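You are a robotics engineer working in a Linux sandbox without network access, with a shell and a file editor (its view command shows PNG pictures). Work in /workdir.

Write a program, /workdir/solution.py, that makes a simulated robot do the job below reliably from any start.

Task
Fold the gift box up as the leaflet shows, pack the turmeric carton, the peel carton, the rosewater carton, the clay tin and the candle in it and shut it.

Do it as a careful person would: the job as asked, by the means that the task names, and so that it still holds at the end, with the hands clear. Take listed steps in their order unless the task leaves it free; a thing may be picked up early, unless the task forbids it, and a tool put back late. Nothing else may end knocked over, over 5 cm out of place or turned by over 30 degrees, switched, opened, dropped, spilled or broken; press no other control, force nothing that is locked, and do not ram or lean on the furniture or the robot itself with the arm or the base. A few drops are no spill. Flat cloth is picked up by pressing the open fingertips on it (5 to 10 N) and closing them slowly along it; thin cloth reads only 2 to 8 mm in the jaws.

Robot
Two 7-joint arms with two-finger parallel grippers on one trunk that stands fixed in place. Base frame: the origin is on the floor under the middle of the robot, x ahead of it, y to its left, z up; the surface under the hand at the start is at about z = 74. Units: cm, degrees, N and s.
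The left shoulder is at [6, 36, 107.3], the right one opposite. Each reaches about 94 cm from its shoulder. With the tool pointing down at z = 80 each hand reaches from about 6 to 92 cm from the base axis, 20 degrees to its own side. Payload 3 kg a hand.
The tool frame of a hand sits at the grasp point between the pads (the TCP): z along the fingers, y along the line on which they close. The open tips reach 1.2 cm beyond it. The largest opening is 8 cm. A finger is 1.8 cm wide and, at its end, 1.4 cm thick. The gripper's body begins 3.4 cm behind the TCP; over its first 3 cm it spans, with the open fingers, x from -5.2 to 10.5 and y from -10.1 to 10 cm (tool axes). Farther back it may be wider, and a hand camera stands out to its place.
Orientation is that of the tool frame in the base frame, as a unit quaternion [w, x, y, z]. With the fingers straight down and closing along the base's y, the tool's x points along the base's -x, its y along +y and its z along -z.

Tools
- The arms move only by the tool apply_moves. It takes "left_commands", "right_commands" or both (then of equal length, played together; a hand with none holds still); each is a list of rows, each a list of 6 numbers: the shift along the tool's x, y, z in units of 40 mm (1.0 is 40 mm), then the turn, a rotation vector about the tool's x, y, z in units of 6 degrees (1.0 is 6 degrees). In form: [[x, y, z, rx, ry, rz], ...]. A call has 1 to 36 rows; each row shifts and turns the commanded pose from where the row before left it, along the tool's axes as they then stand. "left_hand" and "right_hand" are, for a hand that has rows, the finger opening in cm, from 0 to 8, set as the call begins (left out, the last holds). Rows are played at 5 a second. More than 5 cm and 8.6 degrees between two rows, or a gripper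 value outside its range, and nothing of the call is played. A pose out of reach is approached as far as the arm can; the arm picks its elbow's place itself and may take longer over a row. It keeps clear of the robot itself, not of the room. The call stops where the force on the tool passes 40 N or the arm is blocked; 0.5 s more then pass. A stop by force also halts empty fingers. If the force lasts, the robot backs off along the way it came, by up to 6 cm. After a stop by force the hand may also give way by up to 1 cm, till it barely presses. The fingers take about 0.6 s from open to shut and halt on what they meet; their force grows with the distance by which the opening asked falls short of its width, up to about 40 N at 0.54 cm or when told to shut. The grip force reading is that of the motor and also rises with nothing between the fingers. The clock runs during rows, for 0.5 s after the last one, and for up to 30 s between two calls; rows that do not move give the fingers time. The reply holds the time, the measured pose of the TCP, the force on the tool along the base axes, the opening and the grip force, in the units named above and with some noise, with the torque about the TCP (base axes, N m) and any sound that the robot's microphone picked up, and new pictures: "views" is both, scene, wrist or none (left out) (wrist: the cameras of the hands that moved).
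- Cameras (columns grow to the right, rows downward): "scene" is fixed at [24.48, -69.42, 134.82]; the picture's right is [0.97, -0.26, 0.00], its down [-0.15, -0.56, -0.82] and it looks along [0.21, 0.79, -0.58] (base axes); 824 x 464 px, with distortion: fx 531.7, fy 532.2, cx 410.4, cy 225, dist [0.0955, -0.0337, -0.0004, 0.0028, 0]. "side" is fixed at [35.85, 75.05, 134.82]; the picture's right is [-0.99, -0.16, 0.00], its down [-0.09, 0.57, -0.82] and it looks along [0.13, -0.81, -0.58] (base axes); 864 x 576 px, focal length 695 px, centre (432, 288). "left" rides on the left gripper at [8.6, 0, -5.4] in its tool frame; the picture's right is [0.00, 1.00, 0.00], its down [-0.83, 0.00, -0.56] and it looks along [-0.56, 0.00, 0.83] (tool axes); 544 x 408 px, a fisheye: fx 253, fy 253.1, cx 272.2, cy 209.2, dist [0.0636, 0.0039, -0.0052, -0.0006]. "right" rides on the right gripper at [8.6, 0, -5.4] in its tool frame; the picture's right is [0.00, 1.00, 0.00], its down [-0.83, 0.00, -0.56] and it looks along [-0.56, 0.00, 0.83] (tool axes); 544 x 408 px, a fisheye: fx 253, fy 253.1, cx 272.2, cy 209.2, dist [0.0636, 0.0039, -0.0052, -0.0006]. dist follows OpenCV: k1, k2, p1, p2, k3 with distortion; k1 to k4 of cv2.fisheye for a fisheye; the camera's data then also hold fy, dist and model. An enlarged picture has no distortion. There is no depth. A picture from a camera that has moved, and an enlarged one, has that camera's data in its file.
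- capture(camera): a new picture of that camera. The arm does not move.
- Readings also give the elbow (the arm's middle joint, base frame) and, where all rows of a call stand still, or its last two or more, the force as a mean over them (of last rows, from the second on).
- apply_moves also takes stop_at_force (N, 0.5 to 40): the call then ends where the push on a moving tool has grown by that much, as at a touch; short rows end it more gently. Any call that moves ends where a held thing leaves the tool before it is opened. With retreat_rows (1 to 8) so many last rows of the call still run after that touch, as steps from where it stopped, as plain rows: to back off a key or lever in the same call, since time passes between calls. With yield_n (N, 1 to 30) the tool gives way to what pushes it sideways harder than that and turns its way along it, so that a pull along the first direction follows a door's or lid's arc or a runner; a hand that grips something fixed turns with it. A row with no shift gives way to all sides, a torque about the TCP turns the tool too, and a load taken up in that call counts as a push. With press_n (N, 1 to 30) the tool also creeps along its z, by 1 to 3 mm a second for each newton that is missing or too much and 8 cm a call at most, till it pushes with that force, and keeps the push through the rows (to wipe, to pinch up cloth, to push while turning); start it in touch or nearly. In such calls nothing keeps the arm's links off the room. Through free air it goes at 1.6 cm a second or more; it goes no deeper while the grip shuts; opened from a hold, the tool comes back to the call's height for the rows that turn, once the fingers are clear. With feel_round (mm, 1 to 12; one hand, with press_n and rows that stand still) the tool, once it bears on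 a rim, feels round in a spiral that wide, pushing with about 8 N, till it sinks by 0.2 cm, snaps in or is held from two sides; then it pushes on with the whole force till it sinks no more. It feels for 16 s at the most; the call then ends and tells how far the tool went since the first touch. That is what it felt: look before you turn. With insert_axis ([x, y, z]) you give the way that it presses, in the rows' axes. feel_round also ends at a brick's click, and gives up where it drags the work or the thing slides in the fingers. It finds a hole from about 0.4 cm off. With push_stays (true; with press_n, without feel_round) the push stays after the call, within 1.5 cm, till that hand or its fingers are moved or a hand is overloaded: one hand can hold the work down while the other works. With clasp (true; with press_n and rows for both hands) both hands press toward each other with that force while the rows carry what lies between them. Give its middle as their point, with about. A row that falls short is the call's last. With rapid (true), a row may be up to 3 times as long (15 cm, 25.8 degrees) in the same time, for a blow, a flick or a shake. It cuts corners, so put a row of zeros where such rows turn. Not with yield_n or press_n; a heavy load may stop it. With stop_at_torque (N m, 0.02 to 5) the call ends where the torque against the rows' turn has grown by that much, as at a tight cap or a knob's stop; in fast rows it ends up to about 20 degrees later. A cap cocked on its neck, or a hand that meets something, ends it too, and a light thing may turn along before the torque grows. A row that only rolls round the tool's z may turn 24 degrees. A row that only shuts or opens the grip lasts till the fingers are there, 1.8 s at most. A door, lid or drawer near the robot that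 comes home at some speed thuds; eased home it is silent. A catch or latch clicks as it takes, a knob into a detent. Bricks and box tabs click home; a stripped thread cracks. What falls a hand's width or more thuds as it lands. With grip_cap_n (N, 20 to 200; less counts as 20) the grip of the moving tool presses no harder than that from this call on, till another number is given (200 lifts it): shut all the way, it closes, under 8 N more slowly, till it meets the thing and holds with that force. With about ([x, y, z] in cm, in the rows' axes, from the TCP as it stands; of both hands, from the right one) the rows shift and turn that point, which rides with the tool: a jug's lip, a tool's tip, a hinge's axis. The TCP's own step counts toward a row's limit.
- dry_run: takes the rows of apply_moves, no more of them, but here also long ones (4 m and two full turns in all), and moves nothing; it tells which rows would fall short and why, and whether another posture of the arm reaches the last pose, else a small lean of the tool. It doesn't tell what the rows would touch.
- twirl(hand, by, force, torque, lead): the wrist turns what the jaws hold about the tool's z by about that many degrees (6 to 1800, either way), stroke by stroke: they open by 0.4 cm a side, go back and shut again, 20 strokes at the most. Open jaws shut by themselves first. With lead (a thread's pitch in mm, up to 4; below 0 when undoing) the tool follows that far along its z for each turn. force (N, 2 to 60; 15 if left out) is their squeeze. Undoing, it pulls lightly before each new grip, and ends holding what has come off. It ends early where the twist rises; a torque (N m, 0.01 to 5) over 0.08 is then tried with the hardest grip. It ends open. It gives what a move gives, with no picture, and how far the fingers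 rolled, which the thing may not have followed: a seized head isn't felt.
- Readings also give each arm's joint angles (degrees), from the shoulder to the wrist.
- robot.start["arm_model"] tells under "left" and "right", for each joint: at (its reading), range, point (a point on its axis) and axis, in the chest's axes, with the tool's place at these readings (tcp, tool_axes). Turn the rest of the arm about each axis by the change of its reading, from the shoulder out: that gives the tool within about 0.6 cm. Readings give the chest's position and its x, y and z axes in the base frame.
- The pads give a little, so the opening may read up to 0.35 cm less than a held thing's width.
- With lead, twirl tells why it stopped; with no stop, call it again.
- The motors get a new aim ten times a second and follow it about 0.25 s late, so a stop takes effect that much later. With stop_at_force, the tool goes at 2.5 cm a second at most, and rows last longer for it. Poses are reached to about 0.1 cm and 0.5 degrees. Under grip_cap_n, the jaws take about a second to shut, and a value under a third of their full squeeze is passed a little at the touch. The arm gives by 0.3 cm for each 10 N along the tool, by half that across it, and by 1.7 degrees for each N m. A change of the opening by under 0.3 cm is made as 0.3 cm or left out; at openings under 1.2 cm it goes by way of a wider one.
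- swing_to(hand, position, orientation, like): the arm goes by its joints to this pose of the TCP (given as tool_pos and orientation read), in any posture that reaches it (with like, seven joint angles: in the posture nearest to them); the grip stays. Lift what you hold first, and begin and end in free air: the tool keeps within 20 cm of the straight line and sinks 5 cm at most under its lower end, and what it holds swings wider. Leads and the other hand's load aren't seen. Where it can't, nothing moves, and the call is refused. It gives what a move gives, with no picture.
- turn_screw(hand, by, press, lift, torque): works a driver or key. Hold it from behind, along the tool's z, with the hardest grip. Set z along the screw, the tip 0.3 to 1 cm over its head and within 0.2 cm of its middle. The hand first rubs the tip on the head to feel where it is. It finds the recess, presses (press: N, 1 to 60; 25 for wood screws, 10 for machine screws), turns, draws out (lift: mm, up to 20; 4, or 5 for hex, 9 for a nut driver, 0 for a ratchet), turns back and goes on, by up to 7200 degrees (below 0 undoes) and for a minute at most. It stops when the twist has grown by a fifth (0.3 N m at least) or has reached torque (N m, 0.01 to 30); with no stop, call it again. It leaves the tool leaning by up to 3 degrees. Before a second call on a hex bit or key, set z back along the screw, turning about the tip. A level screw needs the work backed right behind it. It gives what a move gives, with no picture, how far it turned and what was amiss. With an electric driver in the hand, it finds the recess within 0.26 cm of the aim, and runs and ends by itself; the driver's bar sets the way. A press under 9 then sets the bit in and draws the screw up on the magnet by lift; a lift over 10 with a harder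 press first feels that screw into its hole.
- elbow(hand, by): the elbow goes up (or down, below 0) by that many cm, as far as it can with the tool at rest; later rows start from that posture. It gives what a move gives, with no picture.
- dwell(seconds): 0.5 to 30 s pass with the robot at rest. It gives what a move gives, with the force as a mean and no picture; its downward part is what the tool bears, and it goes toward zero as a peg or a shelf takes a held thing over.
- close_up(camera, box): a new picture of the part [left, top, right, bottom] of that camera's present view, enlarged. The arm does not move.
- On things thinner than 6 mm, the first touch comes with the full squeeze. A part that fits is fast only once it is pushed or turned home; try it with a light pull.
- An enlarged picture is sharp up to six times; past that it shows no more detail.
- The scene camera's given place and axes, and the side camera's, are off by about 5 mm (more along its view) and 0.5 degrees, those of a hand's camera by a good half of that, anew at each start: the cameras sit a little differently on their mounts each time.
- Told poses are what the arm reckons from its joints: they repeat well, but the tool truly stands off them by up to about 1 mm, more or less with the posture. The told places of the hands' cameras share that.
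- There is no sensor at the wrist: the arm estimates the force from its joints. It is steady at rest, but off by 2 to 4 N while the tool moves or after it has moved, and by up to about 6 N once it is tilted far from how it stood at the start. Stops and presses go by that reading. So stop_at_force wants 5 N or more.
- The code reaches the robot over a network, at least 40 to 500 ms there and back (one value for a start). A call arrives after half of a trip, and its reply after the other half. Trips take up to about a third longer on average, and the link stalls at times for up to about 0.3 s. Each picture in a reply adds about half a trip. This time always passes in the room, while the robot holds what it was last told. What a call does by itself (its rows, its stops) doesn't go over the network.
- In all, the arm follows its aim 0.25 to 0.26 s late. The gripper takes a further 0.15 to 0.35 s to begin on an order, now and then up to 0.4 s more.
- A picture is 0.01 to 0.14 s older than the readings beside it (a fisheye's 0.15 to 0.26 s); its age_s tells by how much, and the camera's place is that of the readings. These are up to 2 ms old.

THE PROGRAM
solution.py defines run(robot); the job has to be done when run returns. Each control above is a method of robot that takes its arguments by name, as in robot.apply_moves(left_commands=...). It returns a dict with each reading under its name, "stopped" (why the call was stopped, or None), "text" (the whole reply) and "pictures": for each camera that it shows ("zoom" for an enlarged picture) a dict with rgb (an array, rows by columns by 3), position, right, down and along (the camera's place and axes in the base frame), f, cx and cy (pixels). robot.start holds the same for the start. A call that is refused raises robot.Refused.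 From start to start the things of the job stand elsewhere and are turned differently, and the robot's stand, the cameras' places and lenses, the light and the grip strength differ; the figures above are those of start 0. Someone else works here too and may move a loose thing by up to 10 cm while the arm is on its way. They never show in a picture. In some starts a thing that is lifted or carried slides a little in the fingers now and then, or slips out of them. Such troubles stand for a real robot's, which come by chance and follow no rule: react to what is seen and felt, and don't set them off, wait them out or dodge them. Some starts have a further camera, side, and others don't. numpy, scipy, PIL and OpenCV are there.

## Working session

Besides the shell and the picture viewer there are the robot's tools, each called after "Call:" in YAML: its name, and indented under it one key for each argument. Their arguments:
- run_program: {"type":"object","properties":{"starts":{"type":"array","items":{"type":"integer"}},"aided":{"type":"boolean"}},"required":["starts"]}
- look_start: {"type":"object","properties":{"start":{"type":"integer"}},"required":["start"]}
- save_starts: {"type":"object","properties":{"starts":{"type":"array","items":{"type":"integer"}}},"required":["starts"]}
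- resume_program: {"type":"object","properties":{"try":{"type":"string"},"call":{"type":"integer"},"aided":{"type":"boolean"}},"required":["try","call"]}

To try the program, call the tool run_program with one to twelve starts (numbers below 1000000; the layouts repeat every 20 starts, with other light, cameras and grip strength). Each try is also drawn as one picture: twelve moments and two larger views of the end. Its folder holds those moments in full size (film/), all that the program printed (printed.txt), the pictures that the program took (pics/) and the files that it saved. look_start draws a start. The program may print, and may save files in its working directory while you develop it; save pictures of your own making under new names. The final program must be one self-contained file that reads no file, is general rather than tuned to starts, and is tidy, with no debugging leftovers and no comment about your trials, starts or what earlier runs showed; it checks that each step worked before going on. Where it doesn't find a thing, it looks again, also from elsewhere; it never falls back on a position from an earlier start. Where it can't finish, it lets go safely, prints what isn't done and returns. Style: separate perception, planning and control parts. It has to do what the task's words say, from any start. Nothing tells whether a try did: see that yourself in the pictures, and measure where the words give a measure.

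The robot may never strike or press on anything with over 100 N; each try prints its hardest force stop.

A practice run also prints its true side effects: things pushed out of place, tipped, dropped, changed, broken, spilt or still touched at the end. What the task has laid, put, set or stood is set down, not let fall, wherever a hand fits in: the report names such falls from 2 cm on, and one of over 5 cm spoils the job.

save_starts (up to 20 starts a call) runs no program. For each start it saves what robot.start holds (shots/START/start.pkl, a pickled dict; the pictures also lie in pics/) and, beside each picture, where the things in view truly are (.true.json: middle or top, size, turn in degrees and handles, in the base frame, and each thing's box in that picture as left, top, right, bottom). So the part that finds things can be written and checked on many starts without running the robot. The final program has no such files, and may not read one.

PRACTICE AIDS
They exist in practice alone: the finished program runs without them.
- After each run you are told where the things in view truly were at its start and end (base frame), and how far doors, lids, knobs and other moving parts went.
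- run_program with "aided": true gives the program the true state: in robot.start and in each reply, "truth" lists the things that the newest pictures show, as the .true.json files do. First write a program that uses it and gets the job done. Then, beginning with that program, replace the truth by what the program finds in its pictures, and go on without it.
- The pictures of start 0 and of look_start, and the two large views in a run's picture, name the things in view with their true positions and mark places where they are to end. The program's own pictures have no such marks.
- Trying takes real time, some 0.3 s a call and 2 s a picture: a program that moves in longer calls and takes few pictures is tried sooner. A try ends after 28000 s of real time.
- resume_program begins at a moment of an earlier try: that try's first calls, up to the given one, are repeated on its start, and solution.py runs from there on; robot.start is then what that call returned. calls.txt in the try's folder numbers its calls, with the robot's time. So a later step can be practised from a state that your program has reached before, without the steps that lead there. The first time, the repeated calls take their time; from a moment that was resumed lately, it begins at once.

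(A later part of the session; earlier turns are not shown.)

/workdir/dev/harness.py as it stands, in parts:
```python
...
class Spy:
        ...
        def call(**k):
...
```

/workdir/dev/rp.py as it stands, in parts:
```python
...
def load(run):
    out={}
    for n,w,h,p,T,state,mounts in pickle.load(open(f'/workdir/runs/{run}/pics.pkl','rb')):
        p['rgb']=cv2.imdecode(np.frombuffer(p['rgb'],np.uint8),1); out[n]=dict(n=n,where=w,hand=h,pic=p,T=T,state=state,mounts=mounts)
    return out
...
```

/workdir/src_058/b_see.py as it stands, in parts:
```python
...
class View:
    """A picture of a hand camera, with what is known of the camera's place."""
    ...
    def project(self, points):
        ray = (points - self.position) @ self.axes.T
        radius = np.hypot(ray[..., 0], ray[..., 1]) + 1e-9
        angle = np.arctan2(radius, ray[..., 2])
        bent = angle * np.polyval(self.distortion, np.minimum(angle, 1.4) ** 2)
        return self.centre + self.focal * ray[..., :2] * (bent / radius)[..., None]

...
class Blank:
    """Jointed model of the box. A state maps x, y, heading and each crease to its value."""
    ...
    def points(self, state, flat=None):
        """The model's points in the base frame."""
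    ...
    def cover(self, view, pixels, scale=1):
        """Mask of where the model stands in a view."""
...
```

```bash
cd /workdir && grep -E "STAYED|SEE" runs/059_start0/log.txt | tail -n 22 | head -n 14 | cut -c1-100; ./lg 059_start0 322 331 | cut -c1-170; echo; ./lg 059_start2 358 376 | cut -c1-200; echo; ./lg 059_start17 160 215 | cut -c1-215
```

```text
   SEE 0.1s box(40.9 -1.3 -4.7) err(0.19 -0.09)-0.7 misfit 0.0000 fw=89/90 wt=69/79 iw=98/100 ls=91/
   STAYED True 0.0s misfit 0.0127
   SEE 0.1s box(35.1 -1.0 -6.1) err(0.05 0.04)-0.1 misfit 0.0000 fw=90/90 wt=69/79 iw=98/100 ls=92/8
   STAYED True 0.0s misfit 0.0045
   SEE 0.1s box(35.1 -1.0 -6.5) err(0.04 0.03)-0.5 misfit 0.0006 fw=91/90 wt=69/79 iw=98/100 ls=92/8
   STAYED True 0.0s misfit 0.0071
   SEE 0.1s box(35.3 -1.2 -5.9) err(0.09 0.04)0.1 misfit 0.0003 fw=91/90 wt=69/79 iw=98/100 ls=91/89
   STAYED True 0.0s misfit 0.0254
   SEE 0.5s box(35.4 -1.2 -5.7) err(0.10 0.05)0.3 misfit 0.0041 fw=90/90 wt=69/81 iw=98/98 bw=39/38 
   STAYED True 0.0s misfit 0.0216
   SEE 0.7s box(45.1 2.0 -18.0) err(0.09 0.04)-0.0 misfit 0.0233 fw=91/90 wt=69/81 iw=98/98 bw=38/38
   STAYED True 0.0s misfit 0.0307
   STAYED True 0.0s misfit 0.0358
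   STAYED True 0.0s misfit 0.0358
[323 793s] pick:1177 R t(1.53 -26.50 4.63) e(-.01 -.06 -.02) F(-0 1 1) o7.98 |
   THING candle True (38.2 -23.6 -4.5) err(-.11 -.03)-47
[325 795s] pick:1186 R t(1.36 -26.51 2.54) e(-.07 -.04 -.11) F(0 1 -0) o5.12 |
[326 796s] pick:1187 R t(1.39 -26.48 .56) e(-.04 -.01 -.09) F(-0 1 -0) o5.12 |
[327 799s] pick:1187 R t(1.39 -26.49 .56) e(-.05 -.02 -.09) F(-0 1 -0) o3.58 |
[328 801s] carry:1199 R t(1.42 -26.49 3.20) e(-.01 -.02 -.05) F(-2 1 1) o3.58 | candle(38.2 -23.5 77.4)y-138t0
[329 804s] carry:1201 R t(-.95 -18.99 3.43) e(-.03 -.04 -.12) F(-0 2 1) o3.58 | candle(38.3 -15.7 77.7)y158t0
   STAYED False .0s misfit .0602
   FAILED in follow_box the box does not look as it should
   LETGO Failed('the box does not look as it should')
[331 807s] let_go:1076 R t(-.99 -19.02 8.32) e(-.05 -.03 -.11) F(-0 1 -0) o5.09 | candle(38.2 -15.8 74.8)y158t0

[359 924s] pick:1186 L t(-5.35 25.00 2.59) e(.01 0 -.06) F(1 -1 -0) o6.0 |
[360 926s] pick:1187 L t(-5.37 25.08 .56) e(0 .08 -.09) F(2 -0 -1) o3.7 |
[361 930s] pick:1187 L t(-5.35 25.08 .57) e(.01 .08 -.08) F(1 -0 -0) o2.33 | rosewater(47.6 27.3 74.9)y62t0
[362 931s] carry:1199 L t(-5.34 25.06 3.12) e(.02 .06 -.13) F(2 -0 -3) o2.33 | rosewater(47.6 27.3 77.5)y62t0
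[363 933s] carry:1201 L t(-1.04 19.13 3.52) e(.04 .05 -.03) F(0 2 -2) o2.33 | rosewater(49.9 20.3 77.9)y72t0
   STAYED True .0s misfit .0130
[365 936s] carry:1201 L t(-.51 11.63 8.13) e(-1.08 14.55 1.28) F(1 1 -1) o1.65 | rosewater(48.8 16.2 74.9)y74t0 stopped in row 7 (left hand): the held thing left the tool
   LETGO Failed('a move was cut short (stopped in row 7 (left hand): the held thing left the tool
[366 938s] let_go:1076 L t(-.57 11.60 13.14) e(-.08 0 .01) F(2 -1 -4) o3.15 |
[367 942s] pick:1177 L t(-5.42 24.98 4.63) e(-.07 -.02 -.02) F(2 -1 -1) o8.0 |
   THING rosewater carton True (48.9 16.1 74.4) err(.05 -.09)0
[369 944s] pick:1177 L t(-.70 14.54 4.62) e(0 -.07 -.03) F(0 0 -0) o8.0 |
   THING rosewater carton True (48.9 16.3 73.3) err(.11 .13)-1
[371 946s] pick:1186 L t(-.72 14.80 2.61) e(-.01 -.04 -.04) F(1 -1 0) o6.0 |
[372 948s] pick:1187 L t(-.73 14.81 .60) e(-.03 -.03 -.05) F(1 -0 -1) o3.7 |
[373 952s] pick:1187 L t(-.73 14.81 .60) e(-.03 -.03 -.05) F(1 -0 -1) o2.33 |
[374 953s] carry:1199 L t(-.71 14.83 3.21) e(0 -.01 -.04) F(1 -2 -2) o2.33 | rosewater(48.9 16.3 77.5)y74t0
[375 955s] carry:1201 L t(-1.08 19.05 3.54) e(0 -.02 -.01) F(1 -1 -2) o2.33 | rosewater(49.8 20.4 77.8)y73t0
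   STAYED True .0s misfit .0132

[161 409s] swivel:1014 R t(1.29 -15.52 21.81) e(-.03 .01 -.02) F(-0 1 1) o8.0 |
[162 413s] take_left_side:1356 L t(4.28 7.97 7.03) e(.07 .02 .09) F(-1 -1 0) o3.97 |
   STAYED True .0s misfit 022
[164 415s] take_left_side:1358 L t(4.27 8.08 2.54) e(.07 -.02 -.01) F(-0 0 1) o3.97 |
[165 417s] take_left_side:1359 L t(4.34 8.22 2.66) e(.13 0 .11) F(-0 0 -0) o1.18 |
[166 419s] take_left_side:1360 L t(4.38 8.23 2.66) e(.13 -.01 .11) F(-0 0 -0) o0.29 | box(40.1 -1.9 74.2)y-5t0
[167 420s] take_left_side:1362 L t(4.39 8.20 2.66) e(.14 -.03 .61) F(-3 3 13) o0.29 |
[168 424s] roll_front_wall:1391 R t(-20.36 -3.86 4.58) e(-.08 -.04 -.04) F(2 0 0) o4.2 |
[169 429s] roll_front_wall:1392 R t(-10.72 -3.76 8.34) e(-.08 .02 .03) F(-1 -0 0) o4.18 | lfe=90 fw=88 wt=5 iw=4 rfe=89
[170 433s] roll_front_wall:1393 R t(-6.68 -3.73 4.81) e(.08 .07 .19) F(2 2 4) o4.24 | rs=87 fw=90 wt=76 iw=12 rfe=97
[171 435s] roll_front_wall:1394 R t(-6.68 -3.72 4.09) e(.07 .09 .23) F(2 0 5) o4.26 | rs=90 wt=90 rfe=95
[172 436s] roll_front_wall:1395 R t(-6.31 -3.70 4.22) e(-.03 .10 .21) F(1 1 4) o3.02 | lfe=90 fw=88 wt=94 iw=11 rfe=90
[173 439s] release:1409 L t(6.31 8.37 7.94) e(.13 .08 .13) F(1 0 -1) o2.78 | ls=90 wt=96 iw=10
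[174 442s] clear_hand:1153 L t(1.31 29.04 21.93) e(.03 .03 .11) F(0 -0 -1) o2.78 | lfe=90 wt=97 iw=8
[175 445s] roll_front_wall:1398 R t(-6.16 -3.70 2.21) e(.02 .10 .16) F(0 1 4) o3.04 | iw=47
[176 447s] roll_front_wall:1399 R t(-6.46 -3.63 1.24) e(-.02 .05 .29) F(-1 -1 10) o2.44 | box(40.0 -2.1 74.1)y-5t0 iw=61
[177 450s] roll_front_wall:1400 R t(-6.50 -3.65 1.23) e(.02 .10 .28) F(1 2 8) o1.98 | box(39.5 -2.1 74.1)y-6t0 fw=90 wt=82 iw=82
[178 452s] release:1409 R t(-5.11 -3.65 6.73) e(-.05 -.04 0) F(0 -1 -1) o4.63 | box(38.0 -2.0 78.2)y-6t7 ls=89 rs=89 fw=84 wt=72 iw=57 rfe=89
   LETGO Failed('the tabs did not go into their slots')
[179 455s] let_go:1076 R t(-6.82 -3.22 11.72) e(-.06 .09 -.01) F(-0 0 -0) o6.13 | box(39.5 -2.4 74.2)y-5t0 lfe=86 rs=87 fw=51 wt=57 iw=42 rfe=86
[180 459s] look_at_box:1061 L t(-.85 16.34 21.91) e(.08 .03 .08) F(-0 1 -1) o8.0 R t(1.74 -15.10 21.81) e(-.08 -.03 -.02) F(0 1 -1) o8.0 |
   SEE .5s box(39.5 -2.4 -4.4) err(.03 .03)0.6 misfit 000 fw=50/51 wt=70/57 iw=28/42 ls=92/88 lfe=87/86 lbe=85/84 rs=91/87 rfe=86/86 rbe=88/85
[183 461s] swivel:1014 L t(-.90 16.34 21.83) e(.03 .02 0) F(-0 1 -0) o8.0 |
[184 462s] swivel:1014 R t(1.84 -15.03 21.82) e(.02 .03 -.01) F(0 1 1) o8.0 |
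[185 467s] take_left_side:1356 L t(4.24 7.96 6.97) e(0 -.04 .03) F(1 0 2) o4.0 |
   STAYED True .0s misfit 014
[187 469s] take_left_side:1358 L t(4.24 8.20 2.56) e(.01 .05 .01) F(-2 -1 0) o4.0 |
[188 470s] take_left_side:1359 L t(4.30 8.27 2.59) e(.07 -.01 .04) F(-1 -1 -1) o1.2 |
[189 473s] take_left_side:1360 L t(4.44 8.18 2.59) e(.06 -.02 .04) F(-1 -1 -1) o0.29 | box(39.5 -2.4 74.2)y-4t0
[190 474s] take_left_side:1362 L t(4.45 8.16 2.59) e(.07 -.03 .54) F(-4 1 12) o0.29 |
[191 477s] roll_front_wall:1391 R t(-12.04 -3.89 7.17) e(-.05 .01 0) F(0 -2 0) o4.2 |
[192 480s] roll_front_wall:1392 R t(-7.05 -3.93 5.12) e(-.41 0 .50) F(-7 -5 18) o4.27 | lfe=88 fw=70 wt=62 iw=44 rfe=87
[193 483s] roll_front_wall:1393 R t(-7.01 -3.93 5.12) e(-.37 0 .50) F(-7 -6 18) o4.27 |
[194 484s] roll_front_wall:1394 R t(-7.46 -3.89 4.97) e(-.60 .06 1.12) F(-1 -1 2) o4.22 | box(39.8 -2.4 74.1)y-4t0 fw=65 wt=65 iw=46 stopped in row 3 (right hand): passed its limit at 41 N
   LETGO Failed('a move was cut short (stopped in row 3 (right hand): passed its limit at 41 N
[195 487s] let_go:1076 L t(5.97 8.25 7.22) e(-.08 -.04 -.08) F(-0 -2 -2) o1.79 |
[196 490s] let_go:1076 R t(-8.84 -4.01 9.70) e(-.01 -.09 -.12) F(1 -0 -1) o5.71 | box(40.0 -2.4 74.2)y-4t0 lfe=86 fw=51 wt=57 iw=42 rfe=86
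[197 494s] look_at_box:1061 L t(-1.63 15.66 21.76) e(-.06 -.05 -.07) F(-0 0 0) o7.98 R t(.51 -15.77 21.78) e(-.13 -.06 -.05) F(2 0 -1) o8.0 |
   SEE .5s box(40.0 -2.4 -3.4) err(.01 -.04)0.6 misfit 000 fw=51/51 wt=65/57 iw=33/42 ls=92/88 lfe=87/86 lbe=85/84 rs=91/87 rfe=86/86 rbe=88/85
[200 500s] take_left_side:1356 L t(4.17 7.86 6.90) e(-.05 -.06 -.04) F(-1 -1 -0) o3.98 |
   STAYED True .0s misfit 026
[202 502s] take_left_side:1358 L t(4.14 8.01 2.52) e(-.08 -.07 -.04) F(0 -1 2) o3.98 |
[203 504s] take_left_side:1359 L t(4.21 8.16 2.54) e(-.01 -.04 -.01) F(1 -1 -1) o1.18 |
[204 506s] take_left_side:1360 L t(4.35 8.18 2.54) e(-.01 -.05 -.01) F(1 -1 -1) o0.29 | box(40.0 -2.5 74.2)y-3t0
[205 507s] take_left_side:1362 L t(4.36 8.15 2.53) e(0 -.07 .48) F(-2 2 13) o0.29 |
[206 511s] roll_front_wall:1391 R t(-11.93 -3.86 7.14) e(-.08 0 -.05) F(1 -1 -1) o4.2 |
[207 514s] roll_front_wall:1392 R t(-6.73 -3.81 4.60) e(-.07 -.01 -.02) F(0 -1 1) o4.21 | lfe=88 fw=74 wt=64 iw=46 rfe=88
[208 516s] roll_front_wall:1393 R t(-6.73 -3.81 4.60) e(-.07 -.01 -.02) F(1 -0 1) o4.21 |
[209 518s] roll_front_wall:1394 R t(-6.68 -3.83 3.95) e(-.02 -.03 .09) F(3 0 3) o4.22 | rs=89 fw=75 wt=66 iw=53
[210 519s] roll_front_wall:1395 R t(-6.28 -3.89 3.95) e(-.10 -.09 -.06) F(-0 -1 1) o3.12 | fw=86 wt=67 rfe=89
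[211 522s] release:1409 L t(5.40 8.16 7.66) e(-.07 -.07 -.05) F(1 0 -1) o2.78 | box(40.8 -2.6 74.1)y-3t0 fw=81 wt=70
[212 526s] clear_hand:1153 L t(1.75 29.49 21.78) e(-.01 -.03 -.04) F(-0 -1 -1) o2.78 |
[213 528s] roll_front_wall:1398 R t(-6.23 -3.78 2.05) e(-.06 .02 0) F(1 1 2) o3.04 | box(40.1 -2.6 74.1)y-3t0 lfe=90 fw=88 wt=84 iw=65
[214 530s] roll_front_wall:1399 R t(-6.44 -3.78 1.16) e(-.02 .01 .21) F(-0 -1 8) o2.29 | fw=89 wt=91 iw=70
[215 533s] roll_front_wall:1400 R t(-7.08 -3.79 1.12) e(0 0 .17) F(1 -2 8) o0.94 | fw=90 wt=75 iw=106
```

```bash
cd /workdir && for r in 058_start3 058_start0 059_start0 059_start2; do echo "-- $r"; a=$(grep -n "roll_front_wall" runs/$r/log.txt | head -1 | sed 's/.*\[\([0-9]*\) .*/\1/'); ./lg $r $((a-11)) $((a+12)) | grep -E "SEE|roll_front|release.* R " | cut -c1-170 | sed 's/roll_front_wall/roll/; s/ [lr][fb]e=[0-9/]*//g; s/ [lr]s=[0-9/]*//g'; done;  ./lg 059_start17 145 160 | cut -c1-170
```

```text
-- 058_start3
   SEE .1s box(40.5 -1.7 -5.4) err(.05 -.01)0.6 misfit 018 fw=38/39 iw=3/1
[181 448s] roll:1387 R t(-20.39 -3.77 4.58) e(-.06 .01 -.06) F(1 0 1) o4.21 |
[182 453s] roll:1388 R t(-10.87 -3.81 8.30) e(-.01 -.05 -.02) F(2 -2 1) o4.2 | box(40.8 -1.9 74.2)y-5t0 fw=87 wt=4 iw=4
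[183 457s] roll:1389 R t(-6.77 -3.73 4.83) e(.05 .06 .21) F(3 -2 5) o4.24 | fw=90 wt=74 iw=12
[184 458s] roll:1390 R t(-6.80 -3.73 4.03) e(.02 .05 .17) F(4 -1 6) o4.26 | wt=92
[185 460s] roll:1391 R t(-6.34 -3.71 4.19) e(.01 .09 .18) F(0 0 6) o3.04 | fw=88 wt=94 iw=10
-- 058_start0
   SEE .1s box(40.9 -1.0 -4.8) err(.07 -.04)0.2 misfit 020 fw=39/40 wt=3/1 iw=2/1
[139 367s] roll:1387 R t(-20.01 -4.08 4.72) e(-.02 -.07 -.01) F(-1 1 0) o4.21 | fw=39
[140 372s] roll:1388 R t(-10.62 -3.98 8.28) e(-.07 0 -.03) F(-3 -0 2) o4.19 | fw=89 wt=4 iw=3
[141 376s] roll:1389 R t(-6.61 -3.87 4.74) e(.01 -.01 .12) F(-1 -2 6) o4.22 | box(40.9 -1.1 74.1)y-4t0 fw=90 wt=77 iw=11
[142 378s] roll:1390 R t(-6.61 -3.84 4.03) e(.01 .02 .17) F(-3 -2 8) o4.22 | wt=92
[143 380s] roll:1391 R t(-6.15 -3.84 4.17) e(0 .02 .16) F(-2 -1 5) o3.06 | fw=88 wt=95 iw=10
-- 059_start0
   SEE .1s box(40.8 -.9 -4.1) err(.14 -.08)-.1 misfit 023 fw=39/39 wt=3/1
[139 366s] roll:1391 R t(-20.04 -3.94 4.72) e(.04 .01 .02) F(0 -1 0) o4.18 |
[140 371s] roll:1392 R t(-10.66 -3.87 8.33) e(-.04 .01 .02) F(-1 -0 1) o4.18 | box(40.9 -1.0 74.2)y-4t0 fw=88 wt=4 iw=3
[141 375s] roll:1393 R t(-6.57 -3.85 4.82) e(.04 .03 .20) F(-2 -0 5) o4.19 | fw=90 wt=76 iw=11
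[142 376s] roll:1394 R t(-6.58 -3.85 4.10) e(.02 .03 .24) F(-0 -0 6) o4.19 | wt=91
[143 379s] roll:1395 R t(-6.14 -3.81 4.18) e(-.01 .06 .17) F(-2 0 5) o3.06 | fw=88 wt=95
-- 059_start2
   SEE .1s box(40.9 -1.8 -7.2) err(-.07 -.02)-.2 misfit 006 fw=37/39 wt=4/1
[223 584s] roll:1391 R t(-20.30 -3.88 4.58) e(-.01 -.02 .01) F(-2 -0 0) o4.1 |
[224 589s] roll:1392 R t(-10.72 -3.81 8.31) e(-.01 -.01 0) F(-1 -1 1) o4.1 | box(41.1 -2.0 74.2)y-7t0 fw=88 wt=5 iw=4
[225 593s] roll:1393 R t(-6.67 -3.77 4.75) e(.06 .05 .13) F(-1 -2 6) o4.12 | fw=90 wt=77 iw=11
[226 595s] roll:1394 R t(-6.62 -3.75 4.11) e(.11 .06 .25) F(-1 -0 7) o4.12 | wt=91
[227 597s] roll:1395 R t(-6.16 -3.73 4.23) e(.09 .09 .22) F(-1 -1 5) o2.98 | wt=94 iw=10
[145 372s] take_left_side:1356 L t(4.21 8.32 6.98) e(.03 .01 .03) F(-1 1 1) o4.0 |
   STAYED True .0s misfit 044
[147 374s] take_left_side:1358 L t(4.19 8.21 2.53) e(.01 -.01 -.02) F(-1 1 2) o4.0 |
[148 377s] take_left_side:1359 L t(4.19 8.21 2.54) e(.01 0 -.01) F(-1 1 2) o1.18 |
[149 379s] take_left_side:1360 L t(4.22 8.14 2.54) e(0 .01 -.01) F(-1 1 1) o0.29 | box(39.8 -1.6 74.2)y-6t0 ls=89
[150 380s] take_left_side:1362 L t(4.22 8.22 2.54) e(.01 0 .49) F(-4 3 14) o0.29 |
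[151 382s] raise_front_wall:1375 L t(4.50 8.19 2.94) e(.06 -.01 .49) F(-5 2 13) o0.29 | box(39.9 -1.7 75.1)y-6t7 bw=7
[152 385s] raise_front_wall:1376 R t(-15.77 -3.89 4.25) e(-.09 0 -.02) F(2 -0 -1) o8.0 |
[153 387s] raise_front_wall:1377 R t(-13.61 -3.88 2.49) e(-.03 .01 .02) F(2 -1 -2) o8.0 |
[154 389s] raise_front_wall:1378 L t(4.16 8.17 2.55) e(.16 -.02 .49) F(1 1 11) o0.29 R t(-13.41 -3.89 3.46) e(-.01 .02 -.01) F(1 -1 -2) o8.0 | box(40.0 -1.7 74.5)y-6t3 ls
[155 396s] raise_front_wall:1379 R t(-4.33 -3.77 10.85) e(-.02 .02 .02) F(-1 1 0) o8.0 | box(40.1 -1.8 74.2)y-5t0 lfe=89 ls=89 fw=82 wt=7 iw=6 rfe=88
[156 399s] raise_front_wall:1380 R t(-14.05 -3.54 12.76) e(.01 .02 -.01) F(1 -0 -1) o8.0 | lfe=86 fw=39 wt=1 iw=1 rfe=86
[157 402s] release:1409 L t(6.11 8.33 7.72) e(.04 0 0) F(-1 -0 0) o2.78 | box(40.0 -1.8 74.2)y-6t0
[158 407s] look_at_box:1061 L t(-1.90 15.81 21.86) e(.08 .01 .03) F(0 -1 -0) o7.97 R t(1.26 -15.51 21.81) e(-.06 .02 -.02) F(0 1 2) o8.0 |
   SEE .1s box(40.0 -1.8 -5.3) err(0 -.02)0.7 misfit 021 fw=37/39 wt=4/1 iw=3/1 ls=92/88 lfe=87/86 lbe=86/85 rs=88/84 rfe=86/86 rbe=88/86
```

```bash
cd /workdir && for r in 058_start3 058_start0 059_start0 059_start2; do echo "-- $r"; a=$(grep -n "roll_front_wall" runs/$r/log.txt | head -1 | sed 's/.*\[\([0-9]*\) .*/\1/'); ./lg $r $((a+7)) $((a+10)) | cut -c1-170 | sed 's/roll_front_wall/roll/; s/ [lr][fb]e=[0-9/]*//g; s/ [lr]s=[0-9/]*//g'; done; python3 - <<'E'
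import pickle
for run,n0 in (('059_start17',177),('059_start17',215),('058_start3',190),('059_start2',232)):
  for n,name,w,k,r in pickle.load(open(f'runs/{run}/calls.pkl','rb')):
    if n0-1<=n<=n0: print(run,n,r['right_opening'],r['right_gripper_force'],r['right_ft_torque'],r['time_s'],repr(r['text'][-200:]) if n==177 else '')
E
```

```text
-- 058_start3
[182 453s] roll:1388 R t(-10.87 -3.81 8.30) e(-.01 -.05 -.02) F(2 -2 1) o4.2 | box(40.8 -1.9 74.2)y-5t0 fw=87 wt=4 iw=4
[183 457s] roll:1389 R t(-6.77 -3.73 4.83) e(.05 .06 .21) F(3 -2 5) o4.24 | fw=90 wt=74 iw=12
[184 458s] roll:1390 R t(-6.80 -3.73 4.03) e(.02 .05 .17) F(4 -1 6) o4.26 | wt=92
[185 460s] roll:1391 R t(-6.34 -3.71 4.19) e(.01 .09 .18) F(0 0 6) o3.04 | fw=88 wt=94 iw=10
-- 058_start0
[140 372s] roll:1388 R t(-10.62 -3.98 8.28) e(-.07 0 -.03) F(-3 -0 2) o4.19 | fw=89 wt=4 iw=3
[141 376s] roll:1389 R t(-6.61 -3.87 4.74) e(.01 -.01 .12) F(-1 -2 6) o4.22 | box(40.9 -1.1 74.1)y-4t0 fw=90 wt=77 iw=11
[142 378s] roll:1390 R t(-6.61 -3.84 4.03) e(.01 .02 .17) F(-3 -2 8) o4.22 | wt=92
[143 380s] roll:1391 R t(-6.15 -3.84 4.17) e(0 .02 .16) F(-2 -1 5) o3.06 | fw=88 wt=95 iw=10
-- 059_start0
[140 371s] roll:1392 R t(-10.66 -3.87 8.33) e(-.04 .01 .02) F(-1 -0 1) o4.18 | box(40.9 -1.0 74.2)y-4t0 fw=88 wt=4 iw=3
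[141 375s] roll:1393 R t(-6.57 -3.85 4.82) e(.04 .03 .20) F(-2 -0 5) o4.19 | fw=90 wt=76 iw=11
[142 376s] roll:1394 R t(-6.58 -3.85 4.10) e(.02 .03 .24) F(-0 -0 6) o4.19 | wt=91
[143 379s] roll:1395 R t(-6.14 -3.81 4.18) e(-.01 .06 .17) F(-2 0 5) o3.06 | fw=88 wt=95
-- 059_start2
[224 589s] roll:1392 R t(-10.72 -3.81 8.31) e(-.01 -.01 0) F(-1 -1 1) o4.1 | box(41.1 -2.0 74.2)y-7t0 fw=88 wt=5 iw=4
[225 593s] roll:1393 R t(-6.67 -3.77 4.75) e(.06 .05 .13) F(-1 -2 6) o4.12 | fw=90 wt=77 iw=11
[226 595s] roll:1394 R t(-6.62 -3.75 4.11) e(.11 .06 .25) F(-1 -0 7) o4.12 | wt=91
[227 597s] roll:1395 R t(-6.16 -3.73 4.23) e(.09 .09 .22) F(-1 -1 5) o2.98 | wt=94 iw=10
059_start17 176 2.44 4.9 [-0.23, -0.2, 0.19] 447.1 
059_start17 177 1.98 18.8 [-0.14, -0.39, 0.16] 449.8 "w: [12.21, -17.19, 133.31]\nright joints allow a turn about the tool's z of: [200.0, -140.0]\nchest position: [-0.02, -0.01, 107.3]\nchest axes: [[1.0, 0.0, 0.0001], [0.0, 1.0, 0.0], [-0.0001, 0.0, 1.0]]"
059_start17 214 2.29 4.7 [-0.09, 0.0, 0.22] 530.4 
059_start17 215 0.94 23.1 [-0.17, 0.12, 0.02] 533.1 
058_start3 189 2.24 3.4 [0.21, -0.07, 0.02] 470.3 
058_start3 190 2.04 29.1 [-0.31, -0.15, -0.11] 472.3 
059_start2 231 2.23 2.7 [0.4, 0.2, 0.04] 607.7 
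059_start2 232 2.25 8.6 [0.01, -0.15, 0.0] 610.0 
```

```bash
cd /workdir && f(){ echo "-- $1"; ./lg $1 $2 $3 | cut -c1-170 | sed 's/roll_front_wall/roll/; s/ [lr][fb]e=[0-9/]*//g; s/ [lr]s=[0-9/]*//g'; }; f 058_start3 188 194; f 058_start0 146 150; f 059_start0 146 150; f 059_start2 230 235
```

```text
-- 058_start3
[188 469s] roll:1394 R t(-6.20 -3.61 2.25) e(.05 .07 .20) F(1 0 4) o2.94 | fw=88 iw=47
[189 470s] roll:1395 R t(-6.54 -3.67 2.09) e(-.04 0 1.14) F(-1 1 3) o2.24 | box(40.6 -2.0 74.1)y-5t0 iw=59 stopped in row 4 (right hand): the held thing left t
[190 472s] roll:1395 L t(.80 28.97 21.86) e(-.07 -.01 .04) F(-1 -0 1) o2.79 R t(-6.46 -3.60 1.41) e(.03 .06 .46) F(-3 0 16) o2.04 | fw=90 wt=85 iw=77
[191 475s] roll:1396 R t(-7.04 -3.62 1.32) e(.12 .04 .37) F(4 -3 13) o0.92 | wt=76 iw=104
[192 477s] release:1405 R t(-7.02 -3.83 6.80) e(-.04 -.07 -.02) F(1 1 0) o3.43 | box(40.6 -2.0 74.2)y-6t0 fw=90 wt=79 iw=100
[193 480s] look_at_box:1056 L t(-1.74 15.93 21.83) e(-.02 -.01 0) F(-1 -0 0) o7.97 R t(1.59 -15.37 21.82) e(.03 .02 -.01) F(1 -2 1) o7.99 |
   SEE .1s box(40.5 -2.1 -5.4) err(-.05 -.10)0.6 misfit 000 fw=90/90 wt=80/79 iw=98/100
== 5 draw the box nearer (after call 195)
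-- 058_start0
[146 389s] roll:1394 R t(-6.01 -3.93 2.19) e(-.03 .03 .14) F(-0 -1 6) o2.99 | box(40.8 -1.1 74.1)y-5t0 iw=47
[147 390s] roll:1395 R t(-6.47 -3.88 2.09) e(-.04 -.01 1.14) F(-0 0 4) o2.18 | iw=60 stopped in row 4 (right hand): the held thing left the tool
[148 392s] roll:1395 L t(.65 28.16 21.87) e(.01 0 .05) F(0 -1 1) o2.78 R t(-6.42 -3.76 1.56) e(0 .10 .61) F(-4 -4 17) o2.05 | fw=90 wt=86 iw=76
[149 395s] roll:1396 R t(-7.03 -3.81 1.47) e(.15 .06 .52) F(-0 1 15) o0.93 | box(41.0 -1.2 74.2)y-5t0 wt=75 iw=105
[150 397s] release:1405 R t(-7.01 -3.85 6.95) e(-.08 -.02 -.02) F(-0 2 -0) o3.42 | fw=90 wt=78 iw=101
-- 059_start0
[146 387s] roll:1398 R t(-6.10 -3.83 2.22) e(-.08 .05 .17) F(-1 -1 6) o3.01 | iw=47
[147 390s] roll:1399 R t(-6.38 -3.63 1.36) e(.01 .04 .41) F(-2 -2 13) o2.38 | box(40.8 -1.2 74.1)y-4t0 iw=61
[148 392s] roll:1400 R t(-7.06 -3.66 1.24) e(-.02 .01 .29) F(0 -2 9) o0.93 | fw=90 wt=78 iw=103
[149 395s] release:1409 R t(-7.05 -3.70 6.76) e(-.09 -.03 .02) F(-0 0 0) o3.42 | wt=79 iw=100
[150 398s] look_at_box:1061 L t(-.98 16.09 21.85) e(.01 .06 .02) F(0 1 1) o8.0 R t(1.20 -15.40 21.81) e(-.02 0 -.02) F(-0 2 0) o8.0 |
   SEE .1s box(40.9 -1.3 -4.7) err(.19 -.09)-.7 misfit 000 fw=89/90 wt=69/79 iw=98/100
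== 5 draw the box nearer (after call 152)
-- 059_start2
[230 606s] roll:1398 R t(-6.19 -3.75 2.24) e(.06 .07 .19) F(1 -0 5) o2.98 | wt=98 iw=48
[231 608s] roll:1399 R t(-6.46 -3.69 2.12) e(-.05 .01 1.17) F(1 -3 3) o2.23 | box(40.9 -2.1 74.1)y-7t0 iw=58 stopped in row 5 (right hand): the held thing left
[232 610s] roll:1399 L t(-.43 29.04 21.87) e(.02 -.01 .05) F(1 -1 -1) o2.77 R t(-6.45 -3.59 1.43) e(-.04 .10 .48) F(-6 -2 17) o2.25 | fw=89 wt=93 iw=67
[233 613s] roll:1400 R t(-7.09 -3.63 1.34) e(.08 .06 .39) F(-0 -2 8) o0.93 | wt=76 iw=104
[234 615s] release:1409 R t(-6.99 -3.66 6.77) e(0 -.01 -.07) F(0 -1 -1) o3.42 | wt=79 iw=100
[235 618s] look_at_box:1061 L t(-1.87 15.93 21.83) e(.05 0 .01) F(1 -0 0) o7.97 R t(1.96 -15.33 21.77) e(.05 .02 -.06) F(0 -0 1) o7.95 |
   SEE .1s box(40.9 -2.1 -7.3) err(.04 .04)-.3 misfit 000 fw=90/90 wt=63/79 iw=98/100
== 5 draw the box nearer (after call 237)
```

```bash
cd /workdir && python3 - <<'E'
import pickle
for run in ('059_start17','058_start3','059_start2','059_start0'):
  out=[]
  for n,name,w,k,r in pickle.load(open(f'runs/{run}/calls.pkl','rb')):
    for h in('left','right'):
      if k.get(h+'_hand')==0 and 'grip_cap_n' in k: out.append(f"{n}{h[0]}{k['grip_cap_n']}:{r[h+'_opening']}/{r[h+'_gripper_force']}")
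  print(run,*out)
E
grep -h -i "sound\|click" runs/059_start17/log.txt runs/058_start3/log.txt | cut -c1-200 | head; python3 - <<'E'
import pickle
C=pickle.load(open('/workdir/runs/059_start17/calls.pkl','rb'))
r=[c for c in C if c[0]==215][0][4]; print([k for k in r if k not in('text','truth')]); print(r['text'][:900])
E
```

```text
059_start17 18l20:5.28/16.8 30r20:4.1/18.3 106l20:0.29/23.4 114l20:0.29/18.2 129r20:0.29/23.0 137r20:0.29/23.4 149l200:0.29/22.6 166l200:0.29/23.0 177r200:1.98/18.8 189l200:0.29/22.7 204l200:0.29/22.8 215r200:0.94/23.1 224r200:0.95/22.9 278r200:0.94/23.3 290l20:0.29/23.6 303r200:0.95/23.3 317l20:3.49/18.0 330l20:3.32/18.1 341l20:3.31/17.7 354l20:2.32/17.7 369r20:4.1/17.4 382r20:3.58/17.9
058_start3 19l20:5.26/19.5 32r20:3.58/17.6 119l20:0.29/20.5 127l20:0.29/19.3 143r20:0.29/20.2 151r20:0.29/20.5 162l200:0.28/40.9 179l200:0.28/41.2 191r200:0.92/41.4 201r200:0.94/41.0 280r200:0.94/41.4 292l20:0.29/20.7 305r200:0.94/40.8 317l20:3.49/17.2 330l20:3.3/18.1 343l20:2.3/18.4 358r20:4.07/20.7 371r20:3.58/19.6
059_start2 18l20:3.5/17.7 29l20:4.9/17.2 42r20:4.08/17.6 53r20:3.58/17.3 162l20:0.3/18.4 170l20:0.3/18.5 185r20:0.3/18.1 193r20:0.3/18.5 204l200:0.28/44.7 221l200:0.28/45.2 233r200:0.93/45.1 243r200:0.95/45.2 298r200:0.93/45.1 310l20:0.3/18.1 323r200:0.95/45.2 335l20:3.5/16.6 348l20:3.3/17.9 361l20:2.33/16.8 373l20:2.33/16.6 388r20:4.08/17.5 401r20:3.58/16.8
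059_start0 78l20:0.29/20.1 86l20:0.29/20.6 101r20:0.29/20.7 109r20:0.29/20.6 120l200:0.29/39.6 137l200:0.29/40.2 148r200:0.93/40.4 157r200:0.94/39.8 214r200:0.94/39.8 226l20:0.29/22.2 239r200:0.94/40.6 251l20:3.47/19.3 264l20:3.31/18.2 275l20:3.31/17.4 288l20:2.32/18.0 303r20:4.1/19.5 314r20:4.08/18.2 327r20:3.58/19.5 340r20:3.6/17.3 351r20:3.6/17.3 361r20:3.58/19.2 372r20:3.58/17.2 381r20:3.6/16.8 392r20:3.6/18.1
[235 574s] lift_edge:1274<fold_flap L t(21.21 8.34 1.02) e(0.00 0.43 -0.19) F(0 10 -4) o6.67 | lw=12 heard: click, click stops so far: 1, the hardest at 41 N
[201 492s] take_front_wall:1423<move_tray R t(-7.10 -1.06 2.72) e(-0.04 -0.01 0.02) F(3 1 1) o0.94 | box(40.5 -2.0 74.2)y-5t0 wt=80 heard: click, click
['stopped', 'time_s', 'left_tool_pos', 'left_orientation', 'left_wrist_force', 'left_mean force', 'left_ft_torque', 'left_opening', 'left_gripper_force', 'left_joint angles', 'left_elbow', 'right_tool_pos', 'right_orientation', 'right_wrist_force', 'right_mean force', 'right_ft_torque', 'right_opening', 'right_gripper_force', 'right_joint angles', 'right_elbow', "right joints allow a turn about the tool's z of", 'chest position', 'chest axes', 'stops so far']
time_s: 533.1
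left_tool_pos: [44.02, 26.93, 96.95]
left_orientation: [0.062, 0.706, 0.703, -0.061]
left_wrist_force: [-0.5, -0.6, -0.8]
left_mean force: [-0.56, -0.59, -0.73]
left_ft_torque: [0.13, 0.02, -0.12]
left_opening: 2.78
left_gripper_force: 0.1
left_joint angles: [-96.3, 64.8, 105.2, 151.4, -58.6, 66.7, -37.2]
left_elbow: [10.9, 64.4, 122.7]
right_tool_pos: [32.73, -6.01, 76.32]
right_orientation: [0.001, -0.686, 0.728, -0.002]
right_wrist_force: [1.3, -1.8, 7.9]
right_mean force: [1.6, -1.17, 6.84]
right_ft_torque: [-0.17, 0.12, 0.02]
right_opening: 0.94
right_gripper_force: 23.1
right_joint angles: [-30.1, 52.3, 63.1, 145.0, -85.6, 45.2, 17.2]
right_elbow: [33.32, -43.3, 123.71]
right joints allow a turn about the tool's z of: [100.0, -220.0]
chest position: [0.0, 0.02, 107.3]
chest axes: [[1.0, 0.0, 0.0001], [0.0, 1.0, 0.0], [-0.0001, 0.0, 1.0]]
stops so far: 1, the hardest a
```

```bash
cd /workdir && grep -H "heard" runs/05[3-9]*/log.txt | sed 's/runs.//; s/.log.txt//; s/stops so far.*//' | cut -c1-220; grep -l "click" runs/*/printed.txt | head -30;  ./lg 059_start17 215 236 | cut -c1-200
```

```text
056_start2:[256 682s] lift_edge:1170<fold_flap L t(21.20 9.04 2.23) e(-0.03 -0.03 0.07) F(1 -0 -0) o6.5 | heard: click, click 
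058_start0:[176 458s] lift_edge:1270<fold_flap L t(21.25 6.73 3.62) e(-0.01 0.24 -0.07) F(1 4 -1) o6.54 | lw=55 heard: click, click
058_start3:[201 492s] take_front_wall:1423<move_tray R t(-7.10 -1.06 2.72) e(-0.04 -0.01 0.02) F(3 1 1) o0.94 | box(40.5 -2.0 74.2)y-5t0 wt=80 heard: click, click
059_start0:[167 430s] lift_edge:1271<fold_flap L t(21.33 8.96 2.18) e(-0.04 -0.03 0.02) F(0 1 2) o6.5 | heard: click, click
059_start17:[235 574s] lift_edge:1274<fold_flap L t(21.21 8.34 1.02) e(0.00 0.43 -0.19) F(0 10 -4) o6.67 | lw=12 heard: click, click 
059_start2:[243 631s] take_front_wall:1427<move_tray R t(-7.03 -0.96 2.73) e(0.04 -0.03 0.03) F(-1 -1 2) o0.95 | wt=80 heard: click, click
runs/029_start3/printed.txt
runs/032_start3/printed.txt
runs/033_start3/printed.txt
runs/034_start3/printed.txt
[215 533s] roll_front_wall:1400 R t(-7.08 -3.79 1.12) e(0 0 .17) F(1 -2 8) o0.94 | fw=90 wt=75 iw=106
[216 535s] release:1409 R t(-7.07 -3.83 6.51) e(-.07 -.05 -.11) F(1 0 -0) o3.43 | box(39.9 -2.6 74.2)y-3t0 wt=78 iw=101
[217 538s] look_at_box:1061 L t(-.75 15.89 21.80) e(-.02 -.01 -.03) F(0 1 1) o7.98 R t(.79 -15.60 21.79) e(-.13 -.04 -.04) F(1 2 0) o8.0 |
   SEE .1s box(40.0 -2.6 -3.0) err(.07 -.02)-.0 misfit 000 fw=89/90 wt=65/78 iw=98/101 ls=92/89 lfe=87/90 lbe=85/84 rs=92/89 rfe=86/90 rbe=88/85
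== 5 draw the box nearer (after call 219)
[220 540s] swivel:1014 L t(-.78 15.88 21.79) e(-.05 -.02 -.04) F(1 1 1) o7.98 |
[221 544s] take_front_wall:1424 R t(-7.10 -1.03 6.90) e(-.08 0 -.10) F(1 1 0) o4.0 |
   STAYED True .0s misfit 005
[223 546s] take_front_wall:1426 R t(-7.13 -.97 2.62) e(-.11 .06 -.08) F(1 0 1) o4.0 |
[224 548s] take_front_wall:1427 R t(-7.10 -1.11 2.62) e(-.08 .02 -.08) F(1 1 1) o0.95 | iw=102
[225 551s] move_tray:1446 R t(-7.06 -1.11 2.63) e(-.07 -.02 -.07) F(1 -0 1) o0.95 | box(34.9 -.9 74.2)y-6t0
[226 553s] release:1409 R t(-7.16 -2.85 7.72) e(-.10 -.05 -.14) F(2 0 0) o3.46 | wt=79 iw=100
[227 557s] look_at_box:1061 L t(7.49 15.52 21.87) e(.03 -.06 .04) F(-0 -0 -1) o7.98 R t(10.62 -15.78 21.83) e(-.14 -.03 0) F(2 0 0) o7.96 |
   SEE .1s box(34.9 -1.0 -5.3) err(0 -.11)0.7 misfit 000 fw=90/90 wt=65/79 iw=98/100 ls=93/89 lfe=87/90 lbe=85/84 rs=92/89 rfe=86/90 rbe=87/85
== 6 fold the wings (after call 229)
[230 561s] hold_down:1264 R t(15.19 -4.25 3.43) e(-.04 -.04 -.10) F(1 -0 2) o7.96 |
   STAYED True .0s misfit 039
[232 564s] hold_down:1266 R t(15.29 -4.21 .76) e(.03 -.01 .74) F(-4 -4 20) o7.81 |
[233 568s] lift_edge:1271 L t(21.16 9.13 2.20) e(-.03 -.01 .04) F(-0 -1 -1) o6.48 |
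[234 572s] lift_edge:1273 L t(21.19 8.50 .22) e(-.01 .16 .11) F(-2 5 2) o6.56 |
[235 574s] lift_edge:1274 L t(21.21 8.34 1.02) e(0 .43 -.19) F(0 10 -4) o6.67 | lw=12 heard: click, click
[236 576s] lift_edge:1275 L t(21.15 9.23 1.21) e(-.04 0 0) F(-1 -1 -1) o6.48 | lw=0
```

```bash
cd /workdir && cat > dev/mis.py <<'E'
"""python3 dev/mis.py RUN call... -> v/mis.png: misfit overlay with the state after the call"""
import sys,pickle,cv2,numpy as np
exec(''.join(open(f'/workdir/src/{n}.py').read() for n in('a_head','b_see')))
pics=pickle.load(open(f'/workdir/runs/{sys.argv[1]}/pics.pkl','rb')); out=[]
b=Blank()
for c in map(int,sys.argv[2:]):
    i=[k for k,p in enumerate(pics) if p[0]==c][0]; n,w,cam,p,T,st,m=pics[i]
    p=dict(p); p['rgb']=cv2.imdecode(np.frombuffer(p['rgb'],np.uint8),1); v=View(cam,p,m[cam])
    mask=b.cover(v,v.project(b.points(st))); labels,_=ndimage.label(v.card); joined=v.card&np.isin(labels,labels[mask>0])
    im=p['rgb'][...,::-1].copy(); a=v.table&(cv2.erode(mask,np.ones((5,5)))>0); c2=joined&(cv2.dilate(mask,np.ones((3,3)))==0)
    im[a]=(0,0,255); im[c2]=(255,0,255); cv2.drawContours(im,cv2.findContours(mask,1,1)[0],-1,(0,255,0),1)
    print(n,w,cam,a.sum(),c2.sum(),(v.card&(mask>0)).sum()); out.append(im)
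cv2.imwrite('/workdir/v/mis.png',np.hstack(out))
E
python3 - <<'E'
import pickle
print([(p[0],p[1][:12],p[2][0]) for p in pickle.load(open('/workdir/runs/059_start0/pics.pkl','rb')) if 235<p[0]<332])
E
python3 dev/mis.py 059_start0 254 330
```

```text
[(237, 'view:450<che', 'r'), (243, 'view:450<loo', 'l'), (244, 'view:450<loo', 'r'), (248, 'view:450<pic', 'l'), (254, 'view:450<put', 'r'), (259, 'view:450<set', 'l'), (261, 'view:450<pic', 'l'), (270, 'view:450<set', 'l'), (272, 'view:450<pic', 'l'), (278, 'view:450<put', 'r'), (283, 'view:450<set', 'l'), (285, 'view:450<pic', 'l'), (291, 'view:450<put', 'r'), (296, 'view:450<set', 'l'), (300, 'view:450<pic', 'r'), (309, 'view:450<set', 'r'), (311, 'view:450<pic', 'r'), (317, 'view:450<put', 'l'), (322, 'view:450<set', 'r'), (324, 'view:450<pic', 'r'), (330, 'view:450<put', 'l')]
254 view:450<put_in right 13 347 11710
330 view:450<put_in left 0 645 10709
```

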